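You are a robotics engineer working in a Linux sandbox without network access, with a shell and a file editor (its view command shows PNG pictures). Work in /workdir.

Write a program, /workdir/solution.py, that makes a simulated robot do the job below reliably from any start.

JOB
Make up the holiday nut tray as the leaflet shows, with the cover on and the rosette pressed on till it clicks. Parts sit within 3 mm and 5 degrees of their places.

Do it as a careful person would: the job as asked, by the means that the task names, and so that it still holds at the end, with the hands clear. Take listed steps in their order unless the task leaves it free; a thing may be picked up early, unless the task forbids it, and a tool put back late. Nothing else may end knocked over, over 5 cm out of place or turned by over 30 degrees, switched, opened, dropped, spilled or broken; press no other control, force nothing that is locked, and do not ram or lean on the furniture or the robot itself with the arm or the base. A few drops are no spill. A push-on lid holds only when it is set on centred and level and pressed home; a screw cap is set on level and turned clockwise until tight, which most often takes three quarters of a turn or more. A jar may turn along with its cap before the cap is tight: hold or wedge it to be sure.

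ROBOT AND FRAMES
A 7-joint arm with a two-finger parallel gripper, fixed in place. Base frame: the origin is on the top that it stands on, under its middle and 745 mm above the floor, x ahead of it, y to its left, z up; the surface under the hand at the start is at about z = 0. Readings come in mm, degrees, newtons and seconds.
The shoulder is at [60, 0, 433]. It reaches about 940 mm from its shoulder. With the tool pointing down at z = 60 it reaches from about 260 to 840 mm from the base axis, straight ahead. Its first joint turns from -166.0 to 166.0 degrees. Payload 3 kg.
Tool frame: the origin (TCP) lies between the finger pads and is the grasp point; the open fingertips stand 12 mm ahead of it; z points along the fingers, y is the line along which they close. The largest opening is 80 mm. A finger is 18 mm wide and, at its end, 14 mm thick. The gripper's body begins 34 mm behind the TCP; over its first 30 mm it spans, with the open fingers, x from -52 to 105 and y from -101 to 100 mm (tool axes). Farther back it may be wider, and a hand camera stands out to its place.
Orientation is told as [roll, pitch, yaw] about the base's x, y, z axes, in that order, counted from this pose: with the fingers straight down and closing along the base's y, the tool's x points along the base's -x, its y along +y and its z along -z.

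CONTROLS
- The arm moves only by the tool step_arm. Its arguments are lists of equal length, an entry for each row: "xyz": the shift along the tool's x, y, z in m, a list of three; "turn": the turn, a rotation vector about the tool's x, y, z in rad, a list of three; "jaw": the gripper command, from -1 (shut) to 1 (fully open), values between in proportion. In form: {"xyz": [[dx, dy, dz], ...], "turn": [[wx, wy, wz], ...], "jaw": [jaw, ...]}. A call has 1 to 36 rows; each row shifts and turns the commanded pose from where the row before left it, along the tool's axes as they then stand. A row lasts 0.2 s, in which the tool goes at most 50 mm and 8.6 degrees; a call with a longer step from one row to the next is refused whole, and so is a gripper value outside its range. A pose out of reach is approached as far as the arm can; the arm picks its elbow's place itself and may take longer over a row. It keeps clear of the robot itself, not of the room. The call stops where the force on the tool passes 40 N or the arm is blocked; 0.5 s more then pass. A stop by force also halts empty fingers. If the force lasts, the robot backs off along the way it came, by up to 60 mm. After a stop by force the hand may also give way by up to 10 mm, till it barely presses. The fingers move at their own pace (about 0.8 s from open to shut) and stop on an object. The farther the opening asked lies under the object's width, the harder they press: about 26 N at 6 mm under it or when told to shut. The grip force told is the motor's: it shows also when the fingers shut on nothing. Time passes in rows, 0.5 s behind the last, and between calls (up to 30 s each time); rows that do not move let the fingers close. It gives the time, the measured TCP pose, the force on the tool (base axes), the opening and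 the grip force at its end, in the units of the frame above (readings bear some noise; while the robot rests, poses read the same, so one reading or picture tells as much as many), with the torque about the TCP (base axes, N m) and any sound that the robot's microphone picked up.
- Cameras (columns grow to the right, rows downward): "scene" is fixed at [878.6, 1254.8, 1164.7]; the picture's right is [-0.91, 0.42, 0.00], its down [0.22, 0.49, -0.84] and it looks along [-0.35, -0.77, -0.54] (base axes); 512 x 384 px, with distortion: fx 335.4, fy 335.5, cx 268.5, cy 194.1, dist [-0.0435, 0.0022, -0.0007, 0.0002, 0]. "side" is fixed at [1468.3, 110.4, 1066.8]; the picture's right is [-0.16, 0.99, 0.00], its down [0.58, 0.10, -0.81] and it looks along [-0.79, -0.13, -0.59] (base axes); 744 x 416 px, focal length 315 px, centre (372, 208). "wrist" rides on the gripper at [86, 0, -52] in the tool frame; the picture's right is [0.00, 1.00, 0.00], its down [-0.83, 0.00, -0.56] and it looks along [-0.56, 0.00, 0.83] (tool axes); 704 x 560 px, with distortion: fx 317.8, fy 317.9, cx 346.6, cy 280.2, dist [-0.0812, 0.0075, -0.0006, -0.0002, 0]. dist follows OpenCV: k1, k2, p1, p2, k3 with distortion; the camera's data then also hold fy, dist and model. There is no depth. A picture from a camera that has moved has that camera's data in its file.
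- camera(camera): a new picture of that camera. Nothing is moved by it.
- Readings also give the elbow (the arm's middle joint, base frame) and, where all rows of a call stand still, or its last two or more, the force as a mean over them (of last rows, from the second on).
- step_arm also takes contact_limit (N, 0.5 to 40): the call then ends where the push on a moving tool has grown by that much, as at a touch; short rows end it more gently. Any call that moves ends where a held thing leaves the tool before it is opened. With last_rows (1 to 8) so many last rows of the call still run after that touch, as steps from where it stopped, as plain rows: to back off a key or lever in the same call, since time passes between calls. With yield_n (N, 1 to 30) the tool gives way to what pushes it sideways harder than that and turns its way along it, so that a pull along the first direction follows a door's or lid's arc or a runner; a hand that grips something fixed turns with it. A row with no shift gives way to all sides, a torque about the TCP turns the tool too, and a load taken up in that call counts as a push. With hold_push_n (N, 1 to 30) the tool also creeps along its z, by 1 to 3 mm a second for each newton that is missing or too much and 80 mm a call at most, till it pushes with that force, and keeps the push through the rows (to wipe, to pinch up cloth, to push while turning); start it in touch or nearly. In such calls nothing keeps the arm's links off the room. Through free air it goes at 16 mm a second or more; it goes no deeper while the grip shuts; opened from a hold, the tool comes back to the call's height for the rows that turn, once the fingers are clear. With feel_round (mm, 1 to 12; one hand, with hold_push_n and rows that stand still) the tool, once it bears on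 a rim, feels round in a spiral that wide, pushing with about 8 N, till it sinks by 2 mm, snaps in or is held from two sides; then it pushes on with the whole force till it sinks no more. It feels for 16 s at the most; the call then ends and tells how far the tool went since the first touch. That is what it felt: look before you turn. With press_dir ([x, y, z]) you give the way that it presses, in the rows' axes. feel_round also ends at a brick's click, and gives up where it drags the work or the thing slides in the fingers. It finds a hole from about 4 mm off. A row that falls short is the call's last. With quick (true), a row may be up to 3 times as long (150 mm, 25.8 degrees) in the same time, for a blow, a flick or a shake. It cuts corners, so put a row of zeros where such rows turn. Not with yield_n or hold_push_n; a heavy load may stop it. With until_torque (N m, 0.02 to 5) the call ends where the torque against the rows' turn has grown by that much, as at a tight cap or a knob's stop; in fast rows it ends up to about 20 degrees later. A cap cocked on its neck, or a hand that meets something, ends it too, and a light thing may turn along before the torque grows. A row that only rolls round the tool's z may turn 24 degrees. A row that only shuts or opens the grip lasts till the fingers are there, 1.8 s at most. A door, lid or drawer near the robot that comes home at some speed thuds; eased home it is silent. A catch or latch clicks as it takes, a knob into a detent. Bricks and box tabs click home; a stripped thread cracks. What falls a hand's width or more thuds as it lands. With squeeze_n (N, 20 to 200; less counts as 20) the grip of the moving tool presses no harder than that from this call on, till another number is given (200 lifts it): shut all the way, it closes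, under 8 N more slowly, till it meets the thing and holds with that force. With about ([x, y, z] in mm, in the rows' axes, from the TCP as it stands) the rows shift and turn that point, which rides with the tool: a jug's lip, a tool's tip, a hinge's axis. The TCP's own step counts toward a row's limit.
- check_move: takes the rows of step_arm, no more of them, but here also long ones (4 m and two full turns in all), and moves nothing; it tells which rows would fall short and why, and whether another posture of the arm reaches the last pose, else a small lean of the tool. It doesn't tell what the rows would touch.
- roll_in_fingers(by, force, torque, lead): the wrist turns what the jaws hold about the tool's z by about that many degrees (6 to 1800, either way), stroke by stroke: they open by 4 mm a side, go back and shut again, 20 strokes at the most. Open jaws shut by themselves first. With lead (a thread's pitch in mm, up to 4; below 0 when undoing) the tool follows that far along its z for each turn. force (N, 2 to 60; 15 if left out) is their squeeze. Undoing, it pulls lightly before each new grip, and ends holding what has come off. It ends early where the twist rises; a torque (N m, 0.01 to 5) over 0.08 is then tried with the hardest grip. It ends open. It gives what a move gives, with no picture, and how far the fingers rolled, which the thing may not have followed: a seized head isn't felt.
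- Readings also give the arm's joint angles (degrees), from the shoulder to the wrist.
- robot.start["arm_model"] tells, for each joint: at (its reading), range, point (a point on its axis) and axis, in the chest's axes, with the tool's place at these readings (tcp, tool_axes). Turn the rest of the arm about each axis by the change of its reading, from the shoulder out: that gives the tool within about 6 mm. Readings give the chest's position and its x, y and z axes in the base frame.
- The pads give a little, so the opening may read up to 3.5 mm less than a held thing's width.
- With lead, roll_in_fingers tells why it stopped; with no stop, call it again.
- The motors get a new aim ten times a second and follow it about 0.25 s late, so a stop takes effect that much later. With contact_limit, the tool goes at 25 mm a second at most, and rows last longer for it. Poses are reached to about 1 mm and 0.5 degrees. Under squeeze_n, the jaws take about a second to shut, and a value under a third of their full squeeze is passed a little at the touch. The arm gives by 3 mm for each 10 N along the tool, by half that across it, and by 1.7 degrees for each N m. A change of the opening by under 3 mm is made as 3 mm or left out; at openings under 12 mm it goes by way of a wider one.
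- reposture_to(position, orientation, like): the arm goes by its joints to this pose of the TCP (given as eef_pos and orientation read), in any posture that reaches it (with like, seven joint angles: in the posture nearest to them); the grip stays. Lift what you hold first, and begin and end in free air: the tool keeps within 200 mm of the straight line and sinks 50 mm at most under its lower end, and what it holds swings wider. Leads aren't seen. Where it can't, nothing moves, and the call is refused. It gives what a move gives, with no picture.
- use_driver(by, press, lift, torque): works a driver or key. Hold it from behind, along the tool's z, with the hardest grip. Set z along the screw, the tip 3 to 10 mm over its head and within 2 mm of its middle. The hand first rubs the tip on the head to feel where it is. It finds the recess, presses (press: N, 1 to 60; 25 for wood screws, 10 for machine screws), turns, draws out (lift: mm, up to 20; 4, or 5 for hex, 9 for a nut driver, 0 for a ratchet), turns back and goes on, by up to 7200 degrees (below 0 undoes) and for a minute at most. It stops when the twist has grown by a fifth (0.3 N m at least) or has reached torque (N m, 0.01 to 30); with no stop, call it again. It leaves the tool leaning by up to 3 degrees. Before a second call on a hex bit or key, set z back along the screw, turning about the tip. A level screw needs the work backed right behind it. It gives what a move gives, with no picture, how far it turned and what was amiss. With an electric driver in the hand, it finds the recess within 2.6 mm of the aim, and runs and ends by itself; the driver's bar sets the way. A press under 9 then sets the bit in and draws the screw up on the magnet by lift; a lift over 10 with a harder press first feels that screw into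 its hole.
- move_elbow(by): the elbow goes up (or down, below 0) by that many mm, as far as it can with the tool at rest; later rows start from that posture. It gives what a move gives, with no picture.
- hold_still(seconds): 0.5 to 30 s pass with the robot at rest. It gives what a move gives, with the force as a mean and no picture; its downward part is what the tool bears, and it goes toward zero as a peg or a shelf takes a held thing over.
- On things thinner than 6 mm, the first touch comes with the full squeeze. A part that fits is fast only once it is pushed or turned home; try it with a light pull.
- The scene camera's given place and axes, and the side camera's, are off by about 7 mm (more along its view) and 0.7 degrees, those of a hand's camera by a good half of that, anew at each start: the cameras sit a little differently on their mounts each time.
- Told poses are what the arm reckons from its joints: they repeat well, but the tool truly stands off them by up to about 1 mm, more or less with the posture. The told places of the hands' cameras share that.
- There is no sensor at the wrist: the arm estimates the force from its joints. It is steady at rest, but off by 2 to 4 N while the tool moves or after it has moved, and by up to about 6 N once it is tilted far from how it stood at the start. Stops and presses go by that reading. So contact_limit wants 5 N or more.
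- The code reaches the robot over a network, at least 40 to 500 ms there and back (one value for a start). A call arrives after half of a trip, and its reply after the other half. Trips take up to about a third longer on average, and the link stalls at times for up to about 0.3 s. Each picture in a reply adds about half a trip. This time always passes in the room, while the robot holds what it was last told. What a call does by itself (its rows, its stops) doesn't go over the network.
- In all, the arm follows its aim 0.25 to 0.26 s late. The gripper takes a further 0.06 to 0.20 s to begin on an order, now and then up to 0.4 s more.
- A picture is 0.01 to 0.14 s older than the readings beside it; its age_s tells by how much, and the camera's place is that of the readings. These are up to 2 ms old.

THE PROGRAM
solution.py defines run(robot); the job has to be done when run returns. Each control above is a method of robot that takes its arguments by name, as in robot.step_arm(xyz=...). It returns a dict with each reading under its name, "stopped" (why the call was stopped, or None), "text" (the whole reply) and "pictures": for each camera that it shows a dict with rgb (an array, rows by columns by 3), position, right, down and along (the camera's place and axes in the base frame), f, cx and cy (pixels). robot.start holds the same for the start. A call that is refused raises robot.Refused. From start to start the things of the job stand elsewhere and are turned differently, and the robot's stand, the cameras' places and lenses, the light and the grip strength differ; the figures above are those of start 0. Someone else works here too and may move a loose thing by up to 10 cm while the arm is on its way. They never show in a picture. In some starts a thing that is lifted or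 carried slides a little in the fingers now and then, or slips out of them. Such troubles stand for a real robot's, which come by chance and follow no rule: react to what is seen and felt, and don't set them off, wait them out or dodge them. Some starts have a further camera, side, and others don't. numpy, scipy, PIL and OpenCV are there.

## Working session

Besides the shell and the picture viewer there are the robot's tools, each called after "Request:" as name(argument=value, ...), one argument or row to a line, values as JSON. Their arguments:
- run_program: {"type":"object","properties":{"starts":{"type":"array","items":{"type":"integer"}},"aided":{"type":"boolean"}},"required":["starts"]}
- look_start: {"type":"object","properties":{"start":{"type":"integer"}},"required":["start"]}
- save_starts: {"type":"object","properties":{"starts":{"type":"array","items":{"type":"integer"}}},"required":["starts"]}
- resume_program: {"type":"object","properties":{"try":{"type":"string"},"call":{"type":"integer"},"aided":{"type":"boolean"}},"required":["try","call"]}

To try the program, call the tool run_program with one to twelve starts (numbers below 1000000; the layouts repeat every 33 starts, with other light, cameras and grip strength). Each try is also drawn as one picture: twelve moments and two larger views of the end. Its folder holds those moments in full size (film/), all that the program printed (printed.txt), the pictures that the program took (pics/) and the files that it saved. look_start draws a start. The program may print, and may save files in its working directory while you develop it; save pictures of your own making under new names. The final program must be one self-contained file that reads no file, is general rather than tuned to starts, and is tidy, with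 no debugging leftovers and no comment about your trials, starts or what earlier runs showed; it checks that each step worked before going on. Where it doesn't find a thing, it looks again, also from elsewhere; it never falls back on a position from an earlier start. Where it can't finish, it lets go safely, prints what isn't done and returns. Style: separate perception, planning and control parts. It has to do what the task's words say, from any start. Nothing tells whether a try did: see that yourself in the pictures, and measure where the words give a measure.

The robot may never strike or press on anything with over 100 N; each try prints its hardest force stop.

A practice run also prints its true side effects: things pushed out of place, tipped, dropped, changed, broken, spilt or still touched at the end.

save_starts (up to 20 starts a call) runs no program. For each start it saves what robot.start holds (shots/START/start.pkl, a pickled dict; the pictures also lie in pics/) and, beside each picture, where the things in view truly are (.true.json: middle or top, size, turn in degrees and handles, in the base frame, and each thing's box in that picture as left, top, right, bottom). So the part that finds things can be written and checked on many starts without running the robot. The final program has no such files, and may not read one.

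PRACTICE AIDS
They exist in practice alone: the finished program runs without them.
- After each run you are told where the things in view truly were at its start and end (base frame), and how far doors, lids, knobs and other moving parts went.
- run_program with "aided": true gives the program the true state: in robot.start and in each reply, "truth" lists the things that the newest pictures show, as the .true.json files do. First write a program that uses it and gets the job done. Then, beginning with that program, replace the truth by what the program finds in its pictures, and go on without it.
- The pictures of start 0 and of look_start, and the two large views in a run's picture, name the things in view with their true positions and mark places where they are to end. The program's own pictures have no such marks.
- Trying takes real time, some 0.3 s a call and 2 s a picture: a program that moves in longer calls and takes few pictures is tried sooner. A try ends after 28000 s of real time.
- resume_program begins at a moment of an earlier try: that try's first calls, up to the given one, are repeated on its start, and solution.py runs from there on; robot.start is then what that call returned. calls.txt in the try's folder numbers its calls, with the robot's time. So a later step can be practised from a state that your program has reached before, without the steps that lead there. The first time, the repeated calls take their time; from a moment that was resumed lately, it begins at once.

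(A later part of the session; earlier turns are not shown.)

```bash
cd /workdir && cat src/30_planning.py
```

```text
# =============================================================================
# Planning
# =============================================================================

WRIST_RANGE = (-112.0, 202.0)       # tool yaw against the arm's direction that joint 7 allows
WRIST_REACH = 717.0                 # from the shoulder to the wrist's centre
UPPER_ARM, FOREARM, WRIST_OFFSET, FLANGE_TO_TCP = 326.6, 392.8, 88.0, 207.0
EASY_BEND = -12.0                   # of the tool against the line from elbow to wrist
RETREAT = 50.0                      # how far the hand draws back from a part that it let go
TOWING_OPENING = 16.0
LANDING = 19.0                      # the least height of the TCP when it stands a part aside
CARRY_BOTTOM = 62.0                 # a carried part's foot passes over everything in the tray


class Linkage:
    """Gives the tool's pose for a posture, from the arm's model and its pose at the start."""

    def __init__(self, start, tool):
        model, self.at_start = start["arm_model"], tool
        chest = shift(*start["chest position"])
        chest[:3, :3] = np.transpose(start["chest axes"])
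        self.joints = list(zip(model["at"], moved(chest, model["point"]), model["axis"] @ chest[:3, :3].T))

    def tool(self, posture):
        pose = np.eye(4)
        for angle, (at, point, axis) in zip(posture, self.joints):
            pose = pose @ shift(*point) @ turn(*((angle - at) * axis)) @ shift(*-point)
        return pose @ self.at_start


def leaflet_points(pose, width):
    return moved(pose, np.vstack([segment((-width / 2, y, 0), (width / 2, y, 0), 14)
                                  for y in np.arange(0, LEAFLET_SIZE[1] + 1, 15)]))


class Obstacles:
    """What the hand, and a part in it, have to keep clear of."""

    def __init__(self, scene, without=()):
        groups = [(points, 3.0) for points in BASE_BLOCKS]
        if scene.leaflet is not None:
            groups.append((leaflet_points(*scene.leaflet), 10.0))
        groups += [(part_points(part), 0.0) for part in scene.parts if part not in without]
        self.points = np.vstack([points for points, _ in groups])
        self.margins = np.concatenate([np.full(len(points), m) for points, m in groups])

    def clearance(self, pose, boxes):
        """The room left round these boxes of a body at this pose, up to 20 mm."""
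        local = moved(inverse(pose), self.points)
        low, high = boxes[:, :, 0].min(axis=0) - 30, boxes[:, :, 1].max(axis=0) + 30
        near = np.all((local > low) & (local < high), axis=1)
        return (box_distance(boxes, local[near]) - self.margins[near]).min(initial=20.0)

    def hand_clearance(self, pose, opening):
        boxes = hand_boxes(opening)
        depths = np.abs(pose[2, :3]) @ np.diff(boxes[2:], axis=2)[..., 0].T / 2
        over_table = (moved(pose, boxes[2:].mean(axis=2))[:, 2] - depths).min() - BOARD_TOP
        return min(self.clearance(pose, boxes), over_table)

    def way_clearance(self, poses, opening, part=None, hold=None):
        room = min(self.hand_clearance(pose, opening) for pose in poses)
        if part is not None:
            boxes = part_boxes(part)
            room = min([room] + [self.clearance(pose @ hold, boxes) for pose in poses])
        return room


def polar(pose):
    """A tool pose as radius, azimuth, height, yaw against the arm, pitch and roll."""
    offset = pose[:3, 3] - SHOULDER
    yaw, pitch, roll = tool_angles(pose)
    azimuth = heading(offset)
    return np.array([length(offset[:2]), azimuth, pose[2, 3],
                     wrapped(yaw - azimuth, np.mean(WRIST_RANGE) - 180), pitch, roll])


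def from_polar(radius, azimuth, z, swivel, pitch=0.0, roll=0.0):
    x, y, _ = moved(turn(z=azimuth), [radius, 0, 0]) + SHOULDER
    return tool_pose((x, y, z), azimuth + swivel, pitch, roll)


def strain(pose):
    """How awkward a tool pose is for the arm: 0 at ease, infinite when out of reach.

    It takes the arm as upright. Close to the base the arm gets farther by leaning its elbow.
    """
    axis = pose[:3, 2]
    flange = pose[:3, 3] - FLANGE_TO_TCP * axis - SHOULDER
    outward = unit(flange * [1, 1, 0])
    across = unit(outward - (outward @ axis) * axis)
    wrist = flange - WRIST_OFFSET * across
    stretch = max(100.0, length(wrist))
    swivel = wrapped(heading(-across @ pose[:3, :3]), np.mean(WRIST_RANGE) - 180)
    to_end = min(swivel - WRIST_RANGE[0], WRIST_RANGE[1] - swivel)
    if stretch > WRIST_REACH or to_end < 0:
        return np.inf
    at_wrist = np.arccos((FOREARM ** 2 + stretch ** 2 - UPPER_ARM ** 2) / (2 * FOREARM * stretch))
    bend = np.degrees(np.arctan2(-axis[2], axis @ outward) - at_wrist
                      - np.arctan2(-wrist[2], wrist @ outward))
    return (max(0, stretch - 690) + max(0, 235 - stretch) / 3 + max(0, 25 - to_end)
            + max(0, EASY_BEND - bend))


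def arc(start, goal, rise=0.0, widen=0.0, lag=0.0):
    """A way round the robot's base, arched up and outward, with its turn early or late."""
    a, b = polar(start), polar(goal)
    span = np.abs(b - a)
    count = int(max(length(goal[:3, 3] - start[:3, 3]) / 22, span[3:].max() / 9,
                    (abs(rise) + abs(widen)) / 12)) + 2
    poses = []
    for share in np.linspace(0, 1, count + 1):
        point = a + share * (b - a)
        arch = np.sin(np.pi * share)
        point[0] += widen * arch
        point[2] += rise * min(1.0, 2.5 * arch)
        point[3] -= lag * arch / np.pi * (b[3] - a[3])
        poses.append(from_polar(*point))
    return poses


def ways(start, goal, obstacles, opening, part=None, hold=None):
    """Ways from start to goal that touch nothing: direct ones first, awkward ones last."""
    needed = min(6.0, obstacles.way_clearance([start, goal], opening, part, hold) - 0.5)
    shapes = itertools.product((0, 25, 60, 120, 220), (0, 40, -40, 90), (0, 1, -1))
    bearable, awkward = max(strain(start), strain(goal)) + 3, []
    for rise, widen, lag in sorted(shapes, key=lambda s: s[0] + 0.6 * abs(s[1]) + 15 * abs(s[2])):
        poses = arc(start, goal, rise, widen, lag)
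        if all(obstacles.way_clearance([pose], opening, part, hold) >= needed for pose in poses):
            if max(map(strain, poses)) <= bearable:
                yield poses
            else:
                awkward.append(poses)
    yield from awkward


def unwinding_ways(linkage, joints, obstacles, opening):
    """Pairs of postures by which the joints lift the empty hand and then turn the arm upright.

    With the upper arm upright and the wrist straight, the joints next to them turn
    against each other almost without moving the hand.
    """
    start = linkage.tool(joints)
    needed = min(20.0, obstacles.hand_clearance(start, opening)) - 2
    for aside, elbow in itertools.product((0, -15, 15, -35, 35), (125, 140, 110)):
        lifted = np.array([joints[0] + aside, 0, joints[2], elbow, joints[4], 0, joints[6]])
        upright = np.array([wrapped(lifted[0] + lifted[2]), 20, 0, 75, 0, 85,
                            np.clip(joints[4] + joints[6], -190, 100)])
        poses = [linkage.tool(posture) for ends in ((joints, lifted), (lifted, upright))
                 for posture in np.linspace(*ends, 20)]
        if (max(abs(lifted[0]), abs(upright[0])) < 160 and min(pose[2, 3] for pose in poses) > start[2, 3] - 15
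                and obstacles.way_clearance(poses, opening) >= needed):
            yield lifted, upright


def paced(poses, step, angle_step=7.5):
    """Rows along the poses, with steps of at most this size and gentle ends."""
    costs = [max(length(b[:3, 3] - a[:3, 3]) / step,
                 length(turn_vector(inverse(a) @ b)) / angle_step, 1e-6)
             for a, b in zip(poses, poses[1:])]
    along = np.r_[0, np.cumsum(costs)]
    for count in itertools.count(1):
        rows = np.arange(count)
        speeds = np.minimum(1, 0.4 * (1 + np.minimum(rows, rows[::-1])))
        if speeds.sum() >= along[-1]:
            break
    marks = np.interp(np.cumsum(speeds) / speeds.sum() * along[-1], along, np.arange(len(poses)))
    indices = np.minimum(marks.astype(int), len(poses) - 2)
    return [blend(poses[i], poses[i + 1], mark - i) for i, mark in zip(indices, marks)]


def thinned(poses, count):
    return [poses[round(i)] for i in np.linspace(0, len(poses) - 1, min(count, len(poses) - 1) + 1)[1:]]


def survey_poses(further):
    """Poses high over the table that see all of it; a further survey takes other ones."""
    offset = 15 * further
    outer = [from_polar(520, azimuth - offset, 400, 0, 8) for azimuth in range(65, -86, -30)]
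    inner = [from_polar(400, azimuth + offset, 400, 180, 10) for azimuth in range(-95, 86, 45)]
    return outer + inner


def view_poses(target, swivel, mount, distance, best_pitch):
    """Tool poses from which the camera sees the target, the best first."""
    yaw = heading(target - SHOULDER) + swivel
    for farther, change in itertools.product((0, 60, 130), (0, -10, 12, -20, 24)):
        pose = tool_pose((0, 0, 0), yaw, best_pitch + change)
        spot = moved(pose @ mount @ turn(x=6), [0, 0, distance + farther])
        pose = shift(*(target - spot)) @ pose
        if strain(pose) < 5:
            yield pose


# For each kind of part: the openings to approach it with, the opening that lets it go, the least
# opening that still holds it, from how far back it is looked at, and the squeeze (N) that it bears.
Handling = collections.namedtuple("Handling", "openings release least standoff squeeze")
HANDLING = {"divider": Handling((24, 16), 20, 1.0, 110, 30),
            "cup": Handling((72, 62, 55), 56, 30, 85, 20),
            "cover": Handling((46, 32), 40, 12, 90, 30),
            "rosette": Handling((66, 54), 58, 30, 85, 28)}

# A plan takes a part at the tool pose and lets it go at the release pose: in its seat, or aside.
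Plan = collections.namedtuple("Plan", "cost part tool grip opening release aside")


def alike(part, pose):
    """The poses in which the part looks the same as in this one."""
    return [pose @ turn(z=yaw) for yaw in range(0, 360, 10 if part.is_round else 180)]


def grips(part, seat):
    """Tool poses in the part's frame that hold it well, each with a cost."""
    def over(tips, x=0.0, yaw=0.0, pitch=0.0):
        angle = np.radians(abs(pitch))
        return tool_pose((x, 0, tips + FINGERTIP * np.cos(angle) + 9 * np.sin(angle)), yaw, pitch)

    if part.kind == "divider":
        x = min(0.0, seat[0, 3] + 2 - DIVIDER_LENGTH[part.variety] / 2)     # one end stays in sight
        return [(2 * abs(pitch), over(10, x, 0, pitch)) for pitch in (0, 8, -8, 16)]
    if part.kind == "cover":
        return [(abs(pitch) + 8 * (yaw % 90 > 0), over(COVER_HEIGHT + 2.5, 0, yaw, pitch))
                for yaw in range(0, 180, 15) for pitch in (0, 10, -10, 20)]
    if part.kind == "cup":
        return [(abs(pitch) / 2, over(25, pitch=pitch)) for pitch in (0, 10, -10, 20, -20, 28, 35, 41)]
    return [(abs(pitch), over(2, pitch=pitch)) for pitch in (0, 10, -10)]


def tips_height(tool, opening):
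    return moved(tool, box_corners(hand_boxes(opening)[:2]))[:, 2].min()


def approach_cost(tool, opening, standoff, obstacles):
    """The cost of coming to a tool pose along the fingers and of leaving it upward."""
    poses = [tool, tool @ shift(z=-standoff), shift(z=55) @ tool]
    cost = max(strain(pose) for pose in poses)
    if cost < np.inf:
        poses += [tool @ shift(z=-18), tool @ shift(z=-45), shift(z=25) @ tool]
        room = obstacles.way_clearance(poses, opening)
        cost += np.inf if room < 1 else 4 * max(0, 8 - room)
    return cost


def swing(start, goal):
    """The cost of the wrist's turn between two tool poses."""
    return 0.04 * abs(polar(goal)[3] - polar(start)[3])


def placings(part, grip, seat, obstacles):
    """The poses in which the part can be let go in its seat with this grip, with their costs."""
    costed = [(approach_cost(pose @ grip, HANDLING[part.kind].release, RETREAT, obstacles), pose)
              for pose in alike(part, seat)]
    return [(cost, pose) for cost, pose in costed if cost < np.inf]


def pick_plans(scene, part, seat, hand, camera_seat):
    """Ways to take the part such that it can be put in its seat."""
    obstacles, handling = Obstacles(scene, [part]), HANDLING[part.kind]
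    support, plans = part_points(part)[:, 2].min(), []
    for grip_cost, grip in grips(part, camera_seat):
        picks = []
        for pose, opening in itertools.product(alike(part, part.pose), handling.openings):
            tool = pose @ grip
            if tips_height(tool, opening) > support + 1:
                cost = approach_cost(tool, opening, handling.standoff, obstacles)
                picks += [(cost + handling.openings[0] - opening, tool, opening)] * int(cost < np.inf)
        releases = placings(part, grip, seat, obstacles) if picks else []
        releases = sorted(releases, key=lambda pair: pair[0])[:12]
        for cost, tool, opening in sorted(picks, key=lambda pick: pick[0])[:24 * bool(releases)]:
            onward, release = min(((c + swing(tool, pose @ grip), pose @ grip) for c, pose in releases),
                                  key=lambda pair: pair[0])
            plans.append(Plan(grip_cost + cost + swing(hand, tool) + onward, part, tool, grip,
                              opening, release, False))
    return plans


def landing_poses(scene, part):
    """For each pitch of the tool, the best pose over a free spot to let a part go in, with its cost."""
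    obstacles = Obstacles(scene, [part])

    def room(spot):
        return length((obstacles.points - spot)[:, :2]).min()

    spots = [spot for spot in scene.free_spots if room(spot) > 34]
    spots.sort(key=lambda spot: abs(length((spot - SHOULDER)[:2]) - 500) / 6 - min(room(spot), 90))
    found = []
    for pitch in range(-40, 65, 8):
        poses = [tool_pose(spot + LANDING * UP, yaw, pitch) for spot in spots[:3] for yaw in range(0, 360, 30)]
        costs = [approach_cost(pose, HANDLING[part.kind].openings[0], RETREAT, obstacles) for pose in poses]
        if min(costs, default=np.inf) < np.inf:
            found.append((min(costs), poses[np.argmin(costs)]))
    return found


def landings(poses, part, tool):
    """The landing poses for a part held by the tool at this pose, with their costs, the best first."""
    hold, surface = inverse(tool) @ part.pose, moved(inverse(tool), part_points(part))
    costed = [(cost + 2 * max(6, tilt(pose @ hold)) + swing(tool, pose),
               shift(z=max(0, pose[2, 3] - LANDING - moved(pose, surface)[:, 2].min())) @ pose)
              for cost, pose in poses]
    return sorted(costed, key=lambda pair: pair[0])


def aside_plans(scene, part, hand):
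    """Ways to take a round part however it lies, and stand it on a free spot.

    Let go nearly upright, it falls on its foot. One that lies on its head, or can be
    taken only by its ends, gets as far as its side and is taken again.
    """
    poses = landing_poses(scene, part) if part.is_round else []
    obstacles, handling, plans = Obstacles(scene, [part]), HANDLING[part.kind], []
    floor = max(part_points(part)[:, 2].min() + 2, min(BOARD_TOP + 1.5, part.middle[2] - 4))
    heights = (0, 10) if part.kind == "cup" else (0,)
    for yaw, pitch, opening, higher in itertools.product(range(0, 360, 8), range(-24, 57, 8),
                                                         handling.openings, heights if poses else ()):
        tool = tool_pose(part.middle + higher * UP, yaw, pitch)
        slant = abs(tool[:3, 1] @ part.pose[:3, 2])
        by_ends = slant > 0.985 and part.kind == "cup"
        if not (by_ends or slant < (0.15 if part.kind == "cup" else 0.3)):
            continue
        rise = max(0, floor - tips_height(tool, opening))
        tool = shift(z=rise) @ tool
        cost = approach_cost(tool, opening, handling.standoff, obstacles) + 0.2 * abs(pitch)
        cost += handling.openings[0] - opening + 2 * higher + 4 * rise + (0 if by_ends else 100 * slant)
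        if cost < np.inf:
            onward, release = landings(poses, part, tool)[0]
            plans.append(Plan(cost + onward + swing(hand, tool), part, tool, inverse(part.pose) @ tool,
                              opening, release, True))
    return plans


def doubts(plans, refused):
    """What each plan costs more because the arm could not take this tool pose."""
    tools = np.array([plan.tool for plan in plans])
    distance = length(tools[:, :3, 3] - refused[:3, 3])
    cosine = ((tools[:, :3, :3] * refused[:3, :3]).sum(axis=(1, 2)) - 1) / 2
    angle = np.degrees(np.arccos(np.clip(cosine, -1, 1)))
    return np.where((distance < 10) & (angle < 7.5), np.inf, 10 * (distance < 40) * ramp(angle, 45, 0))


def rehearsal(hand, plan):
    """Poses along all of a plan, for the arm to check."""
    before = plan.tool @ shift(z=-HANDLING[plan.part.kind].standoff)
    lifted, over = shift(z=55) @ plan.tool, shift(z=55) @ plan.release
    return [*thinned(arc(hand, before), 12), plan.tool, lifted, *thinned(arc(lifted, over), 14),
            plan.release]


def raised(part, tool, hold, bottom):
    """The tool pose, raised till the lowest point of the held part is at this height."""
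    lowest = moved(tool @ hold, box_corners(part_boxes(part)))[:, 2].min()
    return shift(z=max(0.0, bottom - lowest)) @ tool


def lifting_way(part, tool, hold, opening, obstacles):
    """The way up with a part just gripped; from under an overhang it is drawn out first."""
    low, top = shift(z=7) @ tool, raised(part, tool, hold, CARRY_BOTTOM)
    needed = min(5.0, obstacles.way_clearance([low], opening, part, hold)) - 1
    outward = unit((part.middle - SHOULDER) * [1, 1, 0])
    if not part.is_round:
        outward = max((levelled(part.pose) @ turn(z=yaw) for yaw in range(0, 360, 90)),
                      key=lambda pose: pose[:3, 0] @ outward)[:3, 0]
    for distance in range(0, 131, 10):
        aside = shift(*(distance * outward))
        poses = [blend(low, aside @ low, share) for share in (0.3, 0.6, 1)]
        poses += [aside @ blend(low, top, share) for share in np.linspace(0.2, 1, 5)]
        if obstacles.way_clearance(poses, opening, part, hold) >= needed:
            return [low, aside @ low, aside @ top] if distance else [top]
    return [top]


HOVER = {"divider": 48, "cup": 48, "cover": 48, "rosette": 22}    # heights over the seat


def entry_way(part):
    """Poses of a part, in the frame of its seat, that lead from just above it down into it.

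    A divider has little play along its length. One end goes into its slot first and is
    slid against the slot's back; that puts the other end over its own slot.
    """
    if part.kind == "divider":
        leaning = turn(y=3.5)
        return [shift(-1.8, 0, 36) @ leaning, shift(-1.8, 0, 19) @ leaning,
                shift(1.6, 0, 19) @ leaning, shift(1.0, 0, 13), shift(z=7), shift(z=-4)]
    if part.kind == "rosette":
        return [shift(z=11), shift(z=-3), np.eye(4)]
    return [shift(z=28 if part.kind == "cup" else 27), shift(z=5), shift(z=-4)]


def cover_room(scene, tray_pose):
    """The room that the robot's base and the leaflet leave the cover over a tray at this pose."""
    obstacles, boxes = Obstacles(scene, scene.parts), part_boxes(Part("cover", "", tray_pose))
    return min(obstacles.clearance(tray_pose @ shift(z=z), boxes) for z in (TRAY_FLOOR, CARRY_BOTTOM))


def crowding(scene, tray_pose):
    """How badly a tray at this pose stands: in the cover's way, or close to the robot."""
    nearness = max(0, 290 - length((tray_pose[:3, 3] - SHOULDER)[:2]))
    return 10 * max(0, 12 - cover_room(scene, tray_pose)) + nearness


def towing_plans(scene, farthest):
    """Ways to draw the tray, by the inside of a wall, to where it has more room.

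    Each is the tool pose at which the fingers touch the wall, and the shift from there.
    """
    tray, now = scene.tray, crowding(scene, scene.tray.pose)
    loose = np.vstack([part_points(part) for part in scene.parts if part is not tray and not part.placed])
    slab = np.array([((-TRAY_SLAB[0], TRAY_SLAB[0]), (-TRAY_SLAB[1], TRAY_SLAB[1]), (0, TRAY_TOP))])

    def room(pose):
        return min(40.0, box_distance(slab, moved(inverse(pose), loose)).min())

    options = []
    for quarter, slant, distance in itertools.product(range(4), range(-16, 17, 4), range(10, farthest + 1, 10)):
        frame, wall = tray.pose @ turn(z=90 * quarter), TRAY_INSIDE[quarter % 2]
        pull = distance * (frame @ turn(z=slant))[:3, 0]
        after = shift(*pull) @ tray.pose
        gain = now - crowding(scene, after) - 0.3 * distance - 0.2 * abs(slant)
        if gain > 10 and room(after) > room(tray.pose) - 1:
            spot = (wall - 9, wall * np.tan(np.radians(slant)), TRAY_TOP - 2)
            options += [(gain, frame @ tool_pose(spot, yaw), pull) for yaw in (0, 180)]
    before, beyond = Obstacles(scene), Obstacles(scene, [tray, *(p for p in scene.parts if p.placed)])
    for _, touch, pull in sorted(options, key=lambda option: -option[0]):
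        if approach_cost(shift(*(-8 * unit(pull))) @ touch, TOWING_OPENING, 80, before) \
                + approach_cost(shift(*pull) @ touch, TOWING_OPENING, RETREAT, beyond) < 60:
            yield touch, pull
```

```bash
cd /workdir && cat src/20_detect.py src/25_eyes.py
```

```text
# =============================================================================
# Perception: how the parts look, and finding them
# =============================================================================

FRAME_TOP = 34.0                    # the top of the tray's wooden frame
FRAME = Edges(swept([corners(TRAY_OUTSIDE, TRAY_FLOOR), corners(TRAY_OUTSIDE, FRAME_TOP),
                     corners(TRAY_INSIDE, FRAME_TOP), corners(TRAY_INSIDE, TRAY_FLOOR)], 3, True))
KNOB = Edges(lathed([(KNOB_RADIUS, COVER_HEIGHT), (KNOB_RADIUS, KNOB_TOP)], 1.5, 24))
PIVOT = {"tray": 25.0, "divider": 11.0, "cup": 30.0, "cover": 50.0, "rosette": 12.0}
MARBLE_TINT = (-0.01, 0.0, 0.012)
GOOD_FIT = {"tray": 0.55, "divider": 0.5, "cup": 0.55, "cover": 0.55, "rosette": 0.55}


@functools.cache
def looks(kind, variety, seated=False):
    """A part's edges, each set with the colour that lies inside it.

    Down on the tray the foot of a part is hidden or lost in shadow, and is left out.
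    """
    if kind == "tray":
        return [(FRAME, "brown")]
    if kind == "divider":
        half = (DIVIDER_LENGTH[variety] / 2, DIVIDER_THICKNESS / 2)
        box = [corners(half, 0), corners(half, DIVIDER_HEIGHT)]
        lengthwise = [e for e in swept(box, 3) if abs(e[1][0, 0]) > 0.5]
        if seated:
            return [(Edges(e for e in lengthwise if e[0][0, 2] > 1), "gold")]
        return [(Edges(lengthwise), "gold"),
                *((Edges(e for e in swept(box, 0.8) if side * e[0][:, 0].mean() > 1), "gold")
                  for side in (1, -1))]
    if kind == "cup":
        wall = [e for e in lathed(CUP_PROFILE, 4) if not seated or e[0][:, 2].min() > 22.5]
        return [(Edges(wall), None if variety == "white" else variety),
                (Edges(mouth(CUP_MOUTH, CUP_HEIGHT * UP)), variety)]
    if kind == "cover":
        box = Edges(swept([corners(COVER_HALF, 0), corners(COVER_HALF, COVER_HEIGHT)], 3))
        rim = Edges(line_loop(corners(COVER_HALF, 2.6), 3))
        return [(KNOB, "gold"), (box, "glass")] + ([] if seated else [(rim, "rim")])
    return [(Edges(lathed(ROSETTE_PROFILE, 3, 64), 0.6), "red")]


def full_tray_looks(tray, cups):
    """The frame and the cups' mouths, which show through the cover's glass without their colours."""
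    middles = [moved(inverse(tray.pose) @ cup.pose, CUP_HEIGHT * UP) for cup in cups]
    outline = swept([corners(TRAY_OUTSIDE, TRAY_FLOOR), corners(TRAY_OUTSIDE, FRAME_TOP)], 3)
    mouths = [e for middle in middles for e in mouth(CUP_MOUTH, middle, 24)]
    return [(Edges(outline), None), (Edges(mouths), None)]


def fit_part(part, pose, sights, slack, lean=None, sink=None, shape=None):
    """Fits a part that may be off this pose by slack (mm), lean (degrees) and sink (mm)."""
    lean = {"tray": 0.05, "divider": 3, "cover": 1}.get(part.kind, 12) if lean is None else lean
    sink = (0.7 if part.kind == "tray" else 6) if sink is None else sink
    spread = [slack, slack, sink, lean, lean, 0.01 if part.is_round else slack / 1.5]
    reaches = [reach for reach in (14, 10, 7, 5, 3.5) if reach <= slack] + [2.5, 1.5, 0.5]
    return Fit(shape or looks(part.kind, part.variety), pose, sights, spread, reaches, PIVOT[part.kind])


def showing(sights, point, border=0):
    """Those of the sights that have this point in their picture."""
    chosen = []
    for view, clear in sights:
        pixel, depth = view.project(point)
        if depth > 20 and np.all((pixel > -border) & (pixel < np.add(view.camera.size, border))):
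            chosen.append((view, clear))
    return chosen


class Mosaic:
    """The pictures' maps of some colours, laid over each other on a level plane."""

    def __init__(self, sights, area, z, cell, colours):
        self.origin, self.cell = np.array(area[0], float), cell
        x, y = np.meshgrid(*(np.arange(low, high, cell, dtype=np.float32) for low, high in zip(*area)))
        points = np.dstack([x, y, np.full_like(x, z)])
        sums, weights = {name: np.zeros_like(x) for name in colours}, np.full_like(x, 0.02)
        for view, clear in sights:
            pixels, depth = view.project(points)
            steepness = (view.pose[2, 3] - z) / length(points - view.pose[:3, 3])
            weight = sample(clear, pixels) * (depth > 20) * ramp(steepness, 0.3, 0.9)
            weights += weight
            for name in colours:
                sums[name] += weight * view.colour(name, pixels)
        self.colours = {name: total / weights for name, total in sums.items()}

    def peaks(self, name, pattern, size, yaws, least, count):
        """The level poses at which a pattern of the named colour shows best.

        The pattern gives, for points (x, y), zones with the weight that the colour has in each.
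        """
        image = self.colours[name]
        steps = np.arange(-(size // self.cell), size // self.cell + 1) * self.cell
        grid = np.dstack([*np.meshgrid(steps, steps), np.zeros((len(steps),) * 2)])
        best, best_yaw = np.full(image.shape, -9, np.float32), np.zeros(image.shape)
        for yaw in yaws:
            local = moved(turn(z=-yaw), grid)
            kernel = sum(weight * zone / zone.sum() for zone, weight in pattern(local[..., 0], local[..., 1]))
            score = cv2.filter2D(image, -1, kernel.astype(np.float32), borderType=cv2.BORDER_CONSTANT)
            best_yaw[score > best] = yaw
            best = np.maximum(best, score)
        tops = np.argwhere((best == ndimage.maximum_filter(best, int(25 / self.cell))) & (best > least))
        tops = sorted(map(tuple, tops), key=lambda top: -best[top])[:count]
        return [shift(*(self.origin + self.cell * np.array(top[::-1]))) @ turn(z=best_yaw[top])
                for top in tops]


def between(values, low, high):
    return (values >= low) & (values < high)


def frame_pattern(x, y):
    out = np.maximum(abs(x) - TRAY_OUTSIDE[0], abs(y) - TRAY_OUTSIDE[1])
    sides = [between(out, -11, 2) & side for side in (x > 85, x < -85, y > 75, y < -75)]
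    return [(side, 0.25) for side in sides] + [(between(out, -45, -22), -0.8), (between(out, 12, 28), -0.5)]


def strip_pattern(x, y):
    along = abs(x) < DIVIDER_LENGTH["short"] / 2 + 4
    return [(along & (abs(y) < 3), 1), (along & between(abs(y), 17, 22), -0.5)]


def cup_pattern(x, y):
    radius = np.hypot(x, y)
    return [(between(radius, 19.5, 24.5), 1), (radius < 16, -1)]


def spot_pattern(size):
    return lambda x, y: [(np.hypot(x, y) < 0.85 * size, 1), (between(np.hypot(x, y), size + 7, size + 16), -1)]


def cover_fits(cover, spot, sights):
    """The cover round a knob seen at this spot, turned as its glass shows."""
    knob = Fit([(KNOB, "gold")], spot, sights, [8, 8, 6, 0.1, 0.1, 0.01], (8, 5, 3, 1.5, 0.5), KNOB_TOP)
    if knob.quality < 0.5:
        return []
    outline = looks("cover", "")[1:]

    def support(yaw):
        found = [Matches(view, clear, edges, knob.pose @ turn(z=yaw), colour, 2.5)
                 for view, clear in sights for edges, colour in outline]
        return sum((m.strength * (np.abs(m.offset) < 2.5 * length(m.gradient))).sum() for m in found)

    yaw = max(range(0, 180, 3), key=support)
    return [fit_part(cover, knob.pose @ turn(z=yaw + quarter), sights, 4) for quarter in (0, 90)]


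def divider_fit(spot, sights):
    """The divider along a gold strip seen at this spot, long or short as its ends show."""
    line = Fit(looks("divider", "short")[:1], spot, sights, [0.01, 10, 1, 1, 1, 6],
               (10, 7, 5, 3.5, 2.5, 1.5), PIVOT["divider"]).pose
    steps = np.arange(-160.0, 161.0)
    points = moved(line, np.c_[steps, 0 * steps, 0 * steps + 17])
    gold, seen = np.zeros((2, len(steps)))
    for view, clear in sights:
        pixels, depth = view.project(points[None])
        weight = (sample(clear, pixels) * (depth > 20) / depth ** 2)[0]
        gold += weight * view.colour("gold", pixels)[0]
        seen += weight
    gold /= np.maximum(seen, 1e-12)

    def contrast(choice):
        beyond = np.abs(steps - choice[1]) - DIVIDER_LENGTH[choice[0]] / 2
        return (gold[between(beyond, -20, 0)].mean() - gold[between(beyond, 0, 12)].mean())

    variety, offset = max(itertools.product(DIVIDER_LENGTH, range(-45, 46)), key=contrast)
    return variety, fit_part(Part("divider", variety, line), line @ shift(offset), sights, 3, 0.5, 0.5)


def candidates(kind, varieties, sights, area, floor=BOARD_TOP):
    """Fits of parts of this kind that stand on a floor of about this height, the surest first."""
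    if kind == "divider":
        mosaic = Mosaic(sights, area, floor + 12, 3, ["gold"])
        tries = [("", spot) for spot in mosaic.peaks("gold", strip_pattern, 96, range(0, 180, 3), 0.2, 8)]
    elif kind == "cup":
        mosaic, floor = Mosaic(sights, area, floor + 33, 2, varieties), floor - 3
        tries = [(variety, spot) for variety in varieties
                 for spot in mosaic.peaks(variety, cup_pattern, 26, [0], 0.2, 12)]
    elif kind == "rosette":
        mosaic, floor = Mosaic(sights, area, floor + 9, 2, ["red"]), floor - 3
        tries = [("", spot) for spot in mosaic.peaks("red", spot_pattern(ROSETTE_RADIUS), 38, [0], 0.25, 5)]
    else:
        mosaic = Mosaic(sights, area, floor + 54, 2, ["gold"])
        tries = [("", spot) for spot in mosaic.peaks("gold", spot_pattern(KNOB_RADIUS), 26, [0], 0.3, 4)]
    found = []
    for variety, spot in tries:
        pose = spot @ shift(z=floor)
        part = Part(kind, variety, pose)
        near = showing(sights, part.middle, 60 if kind == "divider" else 0)
        if kind == "cover":
            found += [("", fit) for fit in cover_fits(part, pose, near)]
        elif kind == "divider":
            found.append(divider_fit(pose, near))
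        else:
            found.append((variety, fit_part(part, pose, near, 7)))
    return sorted((pair for pair in found if pair[0] in varieties), key=lambda pair: -pair[1].quality)


def fallen_fits(part, sights, area, is_free):
    """Fits of a round part that may lie any way up, and on top of others."""
    colour = {"white": "cream", "": "red"}.get(part.variety, part.variety)
    heights = part.height / 2 + np.array([5, 25, 45])
    middles = [spot[:3, 3] + z * UP for z in heights for spot
               in Mosaic(sights, area, z, 3, [colour]).peaks(colour, spot_pattern(22), 39, [0], 0.2, 4)]
    turns = [turn(z=yaw) @ turn(y=lean) for lean, count in ((0, 1), (38, 6), (84, 10), (140, 6), (180, 1))
             for yaw in np.arange(count) * 360 / count]
    fits = []
    for middle in filter(is_free, middles):
        near = sorted(showing(sights, middle), key=lambda sight: length(sight[0].pose[:3, 3] - middle))
        rough = [Fit(looks(part.kind, part.variety), shift(*middle) @ lie @ shift(z=-part.height / 2), near[:3],
                     [9, 9, 9, 14, 14, 0.01], (10, 6, 3.5), part.height / 2) for lie in turns]
        rough.sort(key=lambda fit: -fit.quality)
        fits += [fit_part(part, fit.pose, near[:4], 4) for fit in rough[:3]]
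    return fits


def find_tray(sights, area):
    """The tray's pose, or None. Each picture is fitted alone: the camera's seat may be off."""
    tray, best, best_support = Part("tray", "", np.eye(4)), None, 0.45
    mosaic = Mosaic(sights, area, 26, 4, ["brown"])
    for spot in mosaic.peaks("brown", frame_pattern, 180, range(0, 180, 4), 0.15, 3):
        for pose in (spot, spot @ turn(z=90)):
            fits = [fit_part(tray, pose, [sight], 14, sink=0.3 if sight[0].camera.calibrated else 8)
                    for sight in showing(sights, pose[:3, 3], 80)]
            supports = [fit.shown * fit.quality ** 2 for fit in fits]
            if sum(supports) > best_support:
                best, best_support = fits[np.argmax(supports)].pose, sum(supports)
    return None if best is None else levelled(best)


def facing_leaflet(pose, leaflet):
    """The tray's pose or its half turn, so that its far row is the one toward the leaflet."""
    away = pose[:3, 3] - SHOULDER if leaflet is None else leaflet[0][:3, 1]
    return pose if pose[:2, 1] @ away[:2] > 0 else pose @ turn(z=180)


def calibrate(camera, close, wide, tray):
    """Finds the camera's true seat from pictures of the tray taken from several sides.

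    Fails, and changes nothing, where the close pictures do not agree on the tray's place.
    """
    views, before = close + wide, camera.correction
    masks = [view.clear() for view in views]
    spread = np.r_[[6] * 3, [0.8] * 3, 20, 20, 0.01, 0.01, 0.01, 5,
                   np.tile([0.4, 0.4, 0.4, 0.06, 0.06, 0.06], len(views))]
    for reach in (12, 8, 5, 3, 2, 1, 0.5):
        found = [Matches(view, mask, FRAME, tray.pose, "brown", reach)
                 for view, mask in zip(views, masks)]
        rows = []
        for i, (view, matches) in enumerate(zip(views, found)):
            row = np.zeros((len(matches.points), len(spread)))
            row[:, :6] = row[:, 12 + 6 * i:18 + 6 * i] = -matches.slopes(view.pose)
            row[:, 6:12] = matches.slopes(tray.pose)
            rows.append(row)
        prior = np.zeros(len(spread))
        prior[:6] = motion_of(inverse(camera.correction))
        step, _ = robust_step(np.vstack(rows), np.concatenate([m.offset for m in found]),
                              np.concatenate([m.strength for m in found]), prior, spread)
        camera.correction = camera.correction @ motion(step[:6])
        tray.pose = tray.pose @ motion(step[6:12])
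    camera.calibrated = sum(m.hits().sum() > 0.5 * max(50, len(m.points)) for m in found[:len(close)]) >= 3
    if not camera.calibrated:
        camera.correction = before
    return camera.calibrated


def balance_white(camera, views, tray):
    """Takes the camera's tint from the empty tray's marble."""
    marble = moved(tray.pose, np.vstack([rectangle((x, x), TRAY_FLOOR, 4) for x in (20, 35, 50)]))
    samples = []
    for view in views:
        pixels = view.project(marble[None])[0]
        rgb = sample(view.smooth, pixels)[sample(view.clear(), pixels) > 0]
        samples.append(rgb[rgb.max(axis=1) < 245])
    logs = np.log(np.vstack(samples) + 6)
    if len(logs) > 100:
        camera.cast = np.median(logs - logs[:, [1]], axis=0) - MARBLE_TINT


def raised_points(sights):
    """Points well above the table that two pictures agree on."""
    sift, marks, points = cv2.SIFT_create(1500), [], [np.zeros((0, 3))]
    for view, clear in sights:
        keys, codes = sift.detectAndCompute(cv2.cvtColor(view.rgb, cv2.COLOR_RGB2GRAY), clear)
        if len(keys) > 10:
            slopes = (np.array([key.pt for key in keys]) - view.camera.centre) / view.camera.focal
            rays = unit(np.c_[slopes, np.ones(len(keys))]) @ view.pose[:3, :3].T
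            marks.append((view.pose[:3, 3], rays, codes))
    for (eye, rays, codes), (other_eye, other_rays, other_codes) in itertools.combinations(marks, 2):
        pairs = [(best.queryIdx, best.trainIdx) for best, second
                 in cv2.BFMatcher().knnMatch(codes, other_codes, 2) if best.distance < 0.8 * second.distance]
        if pairs:
            a, b = rays[np.array(pairs)[:, 0]], other_rays[np.array(pairs)[:, 1]]
            cross, base = np.cross(a, b), other_eye - eye
            square = (cross ** 2).sum(axis=1) + 1e-9
            reach = (np.cross(base, b) * cross).sum(axis=1) / square
            good = (np.abs(unit(cross) @ base) < 3) & (square > 0.01) & between(reach, 80, 1000)
            points.append((eye + reach[:, None] * a)[good])
    points = np.vstack(points)
    return points[between(points[:, 2], 45, 300)]


def find_leaflet(sights):
    """The leaning sheet's pose (x along its foot, y up its face) and width, or None."""
    points = raised_points(sights)
    if len(points) < 12:
        return None
    best, pose = np.zeros((0, 3)), None
    for yaw in np.arange(0, 360, 0.5):
        lean = turn(z=yaw) @ turn(x=90 - LEAFLET_LEAN)
        local = moved(inverse(lean), points)
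        level = local[(np.abs(local[:, 2] - local[:, [2]]) < 4).sum(axis=1).argmax(), 2]
        on_sheet = local[np.abs(local[:, 2] - level) < 4]
        if len(on_sheet) > len(best):
            best, pose = on_sheet, lean
    if len(best) < 12:
        return None
    low, high = np.sort(best[:, 0])[[1, -2]]
    level = np.median(best[:, 2])
    foot = -level * np.tan(np.radians(LEAFLET_LEAN))
    width = max(LEAFLET_SIZE[0], 2 * LEAFLET_SIZE[0] - (high - low))
    return pose @ shift((low + high) / 2, foot, level), width
WORK_AREA = ((-250, -750), (1050, 750))

# By how many mm and degrees, along and about its own axes, a part may be off in the fingers.
HOLD_SPREAD = {"divider": (3, 1, 1, 0.5, 3, 1), "cup": (0.8, 1, 5, 1, 12, 0.01),
               "cover": (2, 2, 2, 3, 3, 4), "rosette": (0.8, 1, 3, 2, 8, 0.01)}
# And by how many it may be off its seat after it was put there.
SEAT_SPREAD = {"divider": (0.01, 0.3, 6, 0.01, 3, 0.15), "cup": (5, 5, 0.6, 2, 2, 0.01),
               "cover": (3, 3, 5, 2, 2, 2), "rosette": (0.6, 0.6, 4, 3, 3, 0.01)}
# The heights at which a part that was moved or dropped is looked for standing.
FLOORS = {"divider": (BOARD_TOP, TRAY_FLOOR), "cup": (BOARD_TOP,), "rosette": (BOARD_TOP,),
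          "cover": (5, 20, TRAY_TOP, 50)}


def hides(block, eye, points):
    """Whether the box round a block stands between the eye and any of the points."""
    rays = points - eye
    bounds = np.array([block.min(axis=0), block.max(axis=0)]) - eye
    shares = bounds[:, None] / np.where(rays == 0, 1e-9, rays)
    enter, leave = shares.min(axis=0).max(axis=1), shares.max(axis=0).min(axis=1)
    return bool(np.any((enter < leave) & (enter < 0.98) & (leave > 0)))


def is_good(part, fit):
    """Whether a fit shows the part. Of a cup on its side the mouth tells little."""
    return fit.quality >= GOOD_FIT[part.kind] or (part.kind == "cup" and tilt(fit.pose) > 45
                                                  and fit.scores[0] > 0.65)


def area_round(point, reach):
    return point[:2] - reach, point[:2] + reach


class Eyes:
    """Keeps the scene up to date from pictures of the wrist camera."""

    def __init__(self, camera, scene):
        self.camera, self.scene = camera, scene

    def sights(self, views, part):
        """The views, each with the pixels in which nothing hides this part, or the cover's knob."""
        points = moved(part.pose, part_blocks(part)[0]) if part.kind == "cover" else part_points(part)
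        sights = []
        for view in views:
            covers = list(BASE_BLOCKS)
            for other in self.scene.parts:
                if other is not part:
                    back = inverse(other.pose)
                    eye, local = moved(back, view.pose[:3, 3]), moved(back, points)
                    covers += [moved(other.pose, block) for block in part_blocks(other)
                               if hides(block, eye, local)]
            sights.append((view, view.clear(covers)))
        return sights

    def fit(self, part, views, slack=6):
        sights = self.sights(views, part)
        if part.kind == "tray":
            cups = [other for other in self.scene.parts if other.kind == "cup" and other.placed]
            if len(cups) < 9:
                return fit_part(part, levelled(part.pose), sights, slack)
            return fit_part(part, levelled(part.pose), [(view, view.clear()) for view in views], slack,
                            shape=full_tray_looks(part, cups))
        if part.placed and part.kind == "cover":
            return fit_part(part, levelled(part.pose, TRAY_FLOOR), sights, slack, 0.1, 0.2,
                            looks(part.kind, part.variety, True))
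        fit = fit_part(part, part.pose, sights, slack)
        floor = min((0, BOARD_TOP, TRAY_FLOOR), key=lambda z: abs(z - fit.pose[2, 3]))
        if part.is_round and tilt(fit.pose) < 10 and abs(floor - fit.pose[2, 3]) < 4:
            standing = fit_part(part, levelled(fit.pose, floor), sights, 4, 0.1, 0.3)
            if standing.quality > fit.quality - 0.08:
                return standing
        return fit

    def track(self, part, views, slack=6):
        """Refines a part's pose. False if the pictures do not show it there."""
        fit = self.fit(part, views, slack)
        in_sight = fit.shown > 0.2 or (fit.shown > 0.08 and fit.quality > 0.75 and max(fit.doubt[:2]) < 0.9)
        if not is_good(part, fit) or not in_sight:
            return False
        self.scene.move(part, fit.pose)
        return True

    def seat_error(self, part, seat, views):
        """How far the pictures show a part to be off its seat; infinite if it is nowhere near."""
        seat = seat if part.is_round else nearest_alike(seat, part.pose)
        fit = Fit(looks(part.kind, part.variety, True), seat, self.sights(views, part),
                  SEAT_SPREAD[part.kind], (5, 3.5, 2.5, 1.5, 0.5), PIVOT[part.kind])
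        if fit.quality < 0.85 * GOOD_FIT[part.kind] or fit.shown < 0.1:
            return np.inf
        sunk = max(0.0, (seat - fit.pose)[2, 3])        # no part lies lower than its seat
        part.pose = shift(z=sunk) @ fit.pose
        if part.kind != "cup":
            points = box_corners(part_boxes(part))
            return length(moved(part.pose, points) - moved(seat, points)).max()
        if tilt(part.pose) > 4 or abs(part.pose[2, 3] - TRAY_FLOOR) > 2.5:
            return np.inf
        part.pose = levelled(part.pose @ shift(z=PIVOT["cup"]), TRAY_FLOOR)
        return length((part.pose - seat)[:2, 3])

    def is_free(self, part, middle):
        """Whether a part can be at this point: not within another one or behind the leaflet."""
        if self.scene.leaflet is not None:
            sheet, width = self.scene.leaflet
            along, behind, _ = moved(inverse(levelled(sheet)), middle)
            if abs(along) < width / 2 and behind > 0:
                return False
        for other in self.scene.parts:
            if other is part or other.kind == "tray":
                continue
            if other.kind == "cover":
                distance = length(moved(other.pose, [0, 0, KNOB_TOP - 8]) - middle)
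            else:
                distance = box_distance(part_boxes(other), moved(inverse(other.pose), [middle]))[0]
            if distance < (2 if part.kind == "divider" else 10) + 6 * (part.kind == other.kind):
                return False
        return True

    def take_stock(self, views):
        """Adds the missing parts that the pictures show. Gives the spots where one might be."""
        sights, doubtful = [(view, view.clear()) for view in views], []
        for kind, varieties in (("cup", ["red", "blue", "green", "purple"]), ("cup", ["white"]),
                                ("divider", DIVIDER_LENGTH), ("cover", [""]), ("rosette", [""])):
            missing = [variety for variety in varieties if (kind, variety) in self.scene.missing()]
            for variety, fit in candidates(kind, missing, sights, WORK_AREA) if missing and sights else []:
                part = Part(kind, variety, fit.pose)
                if (kind, variety) in self.scene.missing() and self.is_free(part, part.middle):
                    if is_good(part, fit):
                        self.scene.parts.append(part)
                    else:
                        doubtful.append((fit.quality, part.middle))
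        return [spot for quality, spot in sorted(doubtful, key=lambda pair: -pair[0]) if quality > 0.25]

    def recognise(self, part, views, area):
        """Looks in an area for a part that is no longer where it was."""
        sights = [(view, view.clear()) for view in views]
        if not sights:
            return False
        if part.kind == "tray":
            pose = find_tray(sights, area)
            if pose is not None:
                self.scene.move(part, nearest_alike(pose, part.pose))
            return pose is not None and self.track(part, views)

        def credible(fit):
            return (is_good(part, fit) and fit.shown > 0.3
                    and self.is_free(part, moved(fit.pose, [0, 0, part.height / 2])))

        fits = [fit for floor in FLOORS[part.kind]
                for _, fit in candidates(part.kind, [part.variety], sights, area, floor) if credible(fit)]
        if part.is_round and len(views) > 1 and all(fit.quality < 0.75 for fit in fits):
            fits += filter(credible, fallen_fits(part, sights, area, functools.partial(self.is_free, part)))
        if fits:
            pose = max(fits, key=lambda fit: fit.quality).pose
            part.pose = pose if part.is_round else nearest_alike(pose, part.pose)
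        return bool(fits)

    def check_neighbours(self, part, view):
        """Updates the loose parts next to this one that have left their places."""
        for other in self.scene.parts:
            if other is not part and not other.placed and other.is_round \
                    and length(other.middle - part.middle) < 160:
                fit = self.fit(other, [view])
                if fit.shown > 0.5 and fit.quality < 0.7 * GOOD_FIT[other.kind]:
                    self.recognise(other, [view], area_round(other.middle, 140))

    def in_hand(self, part, view):
        """The fit of the held part. It may have slid; that it has swung too takes clear evidence."""
        sights, spread = [(view, view.clear(()))], np.array(HOLD_SPREAD[part.kind])
        pivot = moved(inverse(part.pose), view.tool[:3, 3])[2]

        def fitted(swung, spread):
            start = view.tool @ turn(y=swung) @ inverse(view.tool) @ part.pose
            return Fit(looks(part.kind, part.variety), start, sights, spread, (7, 5, 3.5, 2.5, 1.5, 0.5), pivot)

        slid = fitted(0, spread * [1, 1, 1, 1, 1 if part.kind == "cover" else 0.02, 1])
        if slid.quality > 0.8 or part.kind == "divider":    # seen edge on, its swing does not show
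            return slid
        swung = max((fitted(angle, spread) for angle in (0, 12, -12, 25, -25)), key=lambda fit: fit.quality)
        return swung if swung.quality > max(0.65, slid.quality + 0.15) else slid


def nearest_alike(pose, other):
    """The pose or its half turn, whichever is turned more like the other."""
    return pose if pose[:3, 0] @ other[:3, 0] > 0 else pose @ turn(z=180)
```

```bash
cd /workdir && ./mk && cat dev/hooks.py && cat mk sum && free -m
```

```text
2284 lines
# ---- dev hooks ----
import pickle as _pk, time as _time
_LOG=dict(views=[],events=[],calls=[]); _COL={'hazelnut':'red','chickpea':'blue','pistachio':'green','raisin':'white','turkish':'purple'}
_S=dict(job=None,truth=None,n=0)
def _t(): return _S['job'].arm.state['time']
def _ev(*a): _LOG['events'].append('%6.1f #%d '%(_t(),_S['n'])+' '.join(str(x) for x in a))
def _r(v,n=1): return np.round(np.asarray(v,float),n).tolist()
def _err(part,pose=None):
    pose=part.pose if pose is None else pose; mid=moved(pose,[0,0,part.height/2]); best=None
    for t in _S['truth'] or []:
        n=t['name'].split()
        if n[-1]==part.kind and (part.kind not in('cup','divider') or _COL.get(n[0],n[0])==part.variety):
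            d=mid-np.array(t['centre'])
            if best is None or length(d)<length(best[0]): best=d,t
    if best is None: return ''
    return 'err%s tilt %.1f/%s'%(_r(best[0]),tilt(pose),best[1]['tilt'])+('' if part.is_round else ' dyaw %.1f'%((heading(pose[:3,0])-best[1]['yaw']+90)%180-90))
class _Robot:
    def __init__(s,r): s.r=r; s.start=r.start; s.Refused=r.Refused
    def __getattr__(s,name):
        def call(**kw):
            _S['n']+=1
            try: rep=getattr(s.r,name)(**kw)
            except s.Refused as e: _ev('REFUSED',name,str(e)[:200]); raise
            if name=='camera': _S['truth']=rep.get('truth'); _S['pic']=_S['n']
            elif name=='check_move':
                if 'fall short' in rep['text']: _ev('check',rep['text'][:110].replace('\n',' '))
            else:
                _LOG['calls'].append((_S['n'],name,{k:(len(v) if k in('xyz','turn','jaw') else v) for k,v in kw.items()},{k:v for k,v in rep.items() if k not in('truth','pictures','text')}))
                if rep.get('stopped') or rep.get('heard'): _ev('stop',str(rep.get('stopped')).replace('the force on the tool changed by as much as was asked','contact').split(';')[0][:90],'heard',rep.get('heard'),rep['eef_pos'],'F',rep['contact_force'],'gap',rep['finger_gap'])
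            return rep
        return call
def _wrap(cls,name,after):
    f=getattr(cls,name)
    def g(self,*a,**k):
        r=f(self,*a,**k); after(self,r,*a,**k); return r
    setattr(cls,name,g)
def _pic(self,r):
    j=_S['job']
    _LOG['views'].append(dict(n=_S['n'],pic={k:v for k,v in r.items() if k!='rgb'},gap=self.gap,pose=self.pose,truth=_S['truth'],
        parts=[(p.kind,p.variety,p.pose.copy(),p.placed,p is j.held) for p in j.scene.parts],leaflet=j.scene.leaflet,spots=list(j.scene.free_spots),hold=j.hold,came_by=j.came_by,fitted={k:j.scene.parts.index(p) for k,p in j.fitted.items()},opening=self.opening))
_wrap(Arm,'picture',_pic)
_wrap(Eyes,'fit',lambda s,f,p,*a,**k:_ev('  fit',p,'q%.2f'%f.quality,_r(f.scores,2),'shown%.2f'%f.shown,'moved',_r(motion_of(inverse(p.pose)@f.pose)),_err(p,f.pose)) if f.quality<0.45 or p is not None and not (p.is_round and _S.get('nb')) else None)
_cn=Eyes.check_neighbours
def _cn2(s,*a): _S['nb']=1; _cn(s,*a); _S['nb']=0
Eyes.check_neighbours=_cn2
_wrap(Eyes,'in_hand',lambda s,f,p,v:_ev('  hand',p,'q%.2f'%f.quality,_r(f.scores,2),'slid',_r(motion_of(inverse(p.pose)@f.pose)),'doubt',_r(f.doubt),_err(p,f.pose),'gap',v.opening))
_wrap(Eyes,'recognise',lambda s,r,p,v,a:_ev('  recognise',p,r,len(v),_r(p.middle),_err(p)))
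_wrap(Arm,'press',lambda s,r,*a,**k:_ev("PRESS",s.state['text'][s.state['text'].find('finger_force'):].replace('\n',' ')[-330:]))
_wrap(Eyes,'take_stock',lambda s,r,v:_ev('stock',not s.scene.missing(),_r(r,0),len(v),len(s.scene.parts),'mount',_r(s.camera.mount[:3,3]),'leaflet',s.scene.leaflet and _r(list(s.scene.leaflet[0][:3,3])+[s.scene.leaflet[1]],0)))
_wrap(Job,'plan',lambda s,p,*a:_ev('ASIDE tilt%.0f->%.0f'%(tilt(p.part.pose),tilt(p.release@inverse(p.grip))) if p.aside else 'plan',p.part,'cost%.0f'%p.cost,_r(polar(p.tool),0),'->',_r(polar(p.release),0),p.opening))
_fi=Fit.__init__
def _fi2(s,*a,**k): _fi(s,*a,**k); _S['fit']=s
Fit.__init__=_fi2
_wrap(Job,'nudge',lambda s,r,*a:_ev('NUDGE',r))
_wrap(Arm,'take_posture',lambda s,r,p:_ev('POSTURE',r,_r(p,0),_r(s.posture,0)))
_wrap(Eyes,'seat_error',lambda s,r,p,seat,v:_ev('SITS',p,'%.1f'%r,'q%.2f'%_S['fit'].quality,_r(_S['fit'].scores,2),'shown%.2f'%_S['fit'].shown,_r(motion_of(inverse(seat if p.is_round else nearest_alike(seat,p.pose))@_S['fit'].pose)),_err(p,_S['fit'].pose)))
_print=print
def print(*a): _ev('PRINT',*a); _print('%.0fs'%_t(),*a)
_init=Job.__init__
def _init2(s,r): _init(s,r); _S['job']=s
Job.__init__=_init2
def _judge(T):
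    tr=[t for t in T if t['name']=='marble tray']
    if not tr: return 'JUDGE no tray'
    tr=tr[0]; P=shift(*tr['centre'][:2])@turn(z=tr['yaw']); out=[]; worst=0
    for st in leaflet_steps():
        want=moved(P@st.seat,[0,0,Part(st.kind,st.variety,P).height/2]) if st.kind!='cover' else moved(P,[0,0,48])
        c=[t for t in T if t['name'].split()[-1]==st.kind and (st.kind not in('cup','divider') or _COL.get(t['name'].split()[0],t['name'].split()[0])==st.variety)]
        d=min([length(want-t['centre']) for t in c],default=99); worst=max(worst,d)
        if d>2.2: out.append('%s %.1f'%(name(st),d))
    return 'JUDGE %s worst %.1f %s'%('OK' if worst<3 else 'BAD',worst,', '.join(out))
def _final(robot):
    T=robot.camera(camera='wrist').get('truth') if 'truth' in robot.start else None
    r=_judge(T) if T else ''; _ev(r); return r
_run=run
def run(robot):
    t0=_time.process_time()
    try: _run(_Robot(robot))
    except Exception:
        import traceback; _print(traceback.format_exc()[-900:])
    _print(_final(robot))
    j=_S['job']; _LOG['cast']=j.camera.cast; _LOG['seat']=j.camera.seat; _LOG['correction']=j.camera.correction
    _pk.dump(_LOG,open('log.pkl','wb')); open('events.txt','w').write('\n'.join(_LOG['events'])+'\n')
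    _print('calls',_S['n'],'pics',len(_LOG['views']),'cpu %.0f'%(_time.process_time()-t0))
#RESUME
#!/bin/bash
cd /workdir; if [ "$1" = final ]; then python3 dev/build.py; else python3 dev/build.py src/*.py dev/hooks.py; fi | sed 's/.*\] //'; python3 -c "import solution"; python3 -m pyflakes solution.py 2>/dev/null | head
#!/usr/bin/env python3
import sys,glob,re
for d in sorted(glob.glob('/workdir/runs/%s*'%sys.argv[1])):
    try: L=open(d+'/events.txt').read().split('\n')
    except Exception: print(d,'no events'); continue
    print('==',d.split('/')[-1],'layout',int(d.split('start')[-1])%33,L[-2][:8])
    for l in L:
        l=re.sub(r'\s+',' ',l.replace(', ',',')); l=re.sub(r'\.0([\],])',r'\1',l)
        e=re.search(r'err\[([^]]*)\]',l); big=e and max(abs(float(x)) for x in e.group(1).split(','))>2.4
        q=re.search(r' q(\d\.\d+)',l); low=q and float(q.group(1))<0.62
        sl=re.search(r'slid \[([^]]*)\]',l); slid=sl and max(abs(float(x)) for x in sl.group(1).split(','))>4.5
        si=re.search(r'SITS \w* ?\w+ (inf|\d+\.\d)',l); si=si and float(si.group(1))>1.6
        if re.search('passed its|blocked|left the|thud|crack|ASIDE|recognise|NUDGE|POSTURE|REFUSED|stock False',l) or big or low or slid or si: print('  ',l[:int(sys.argv[2]) if len(sys.argv)>2 else 150])
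               total        used        free      shared  buff/cache   available
Mem:            3984         366        3562          13         280        3618
Swap:              0           0           0
```

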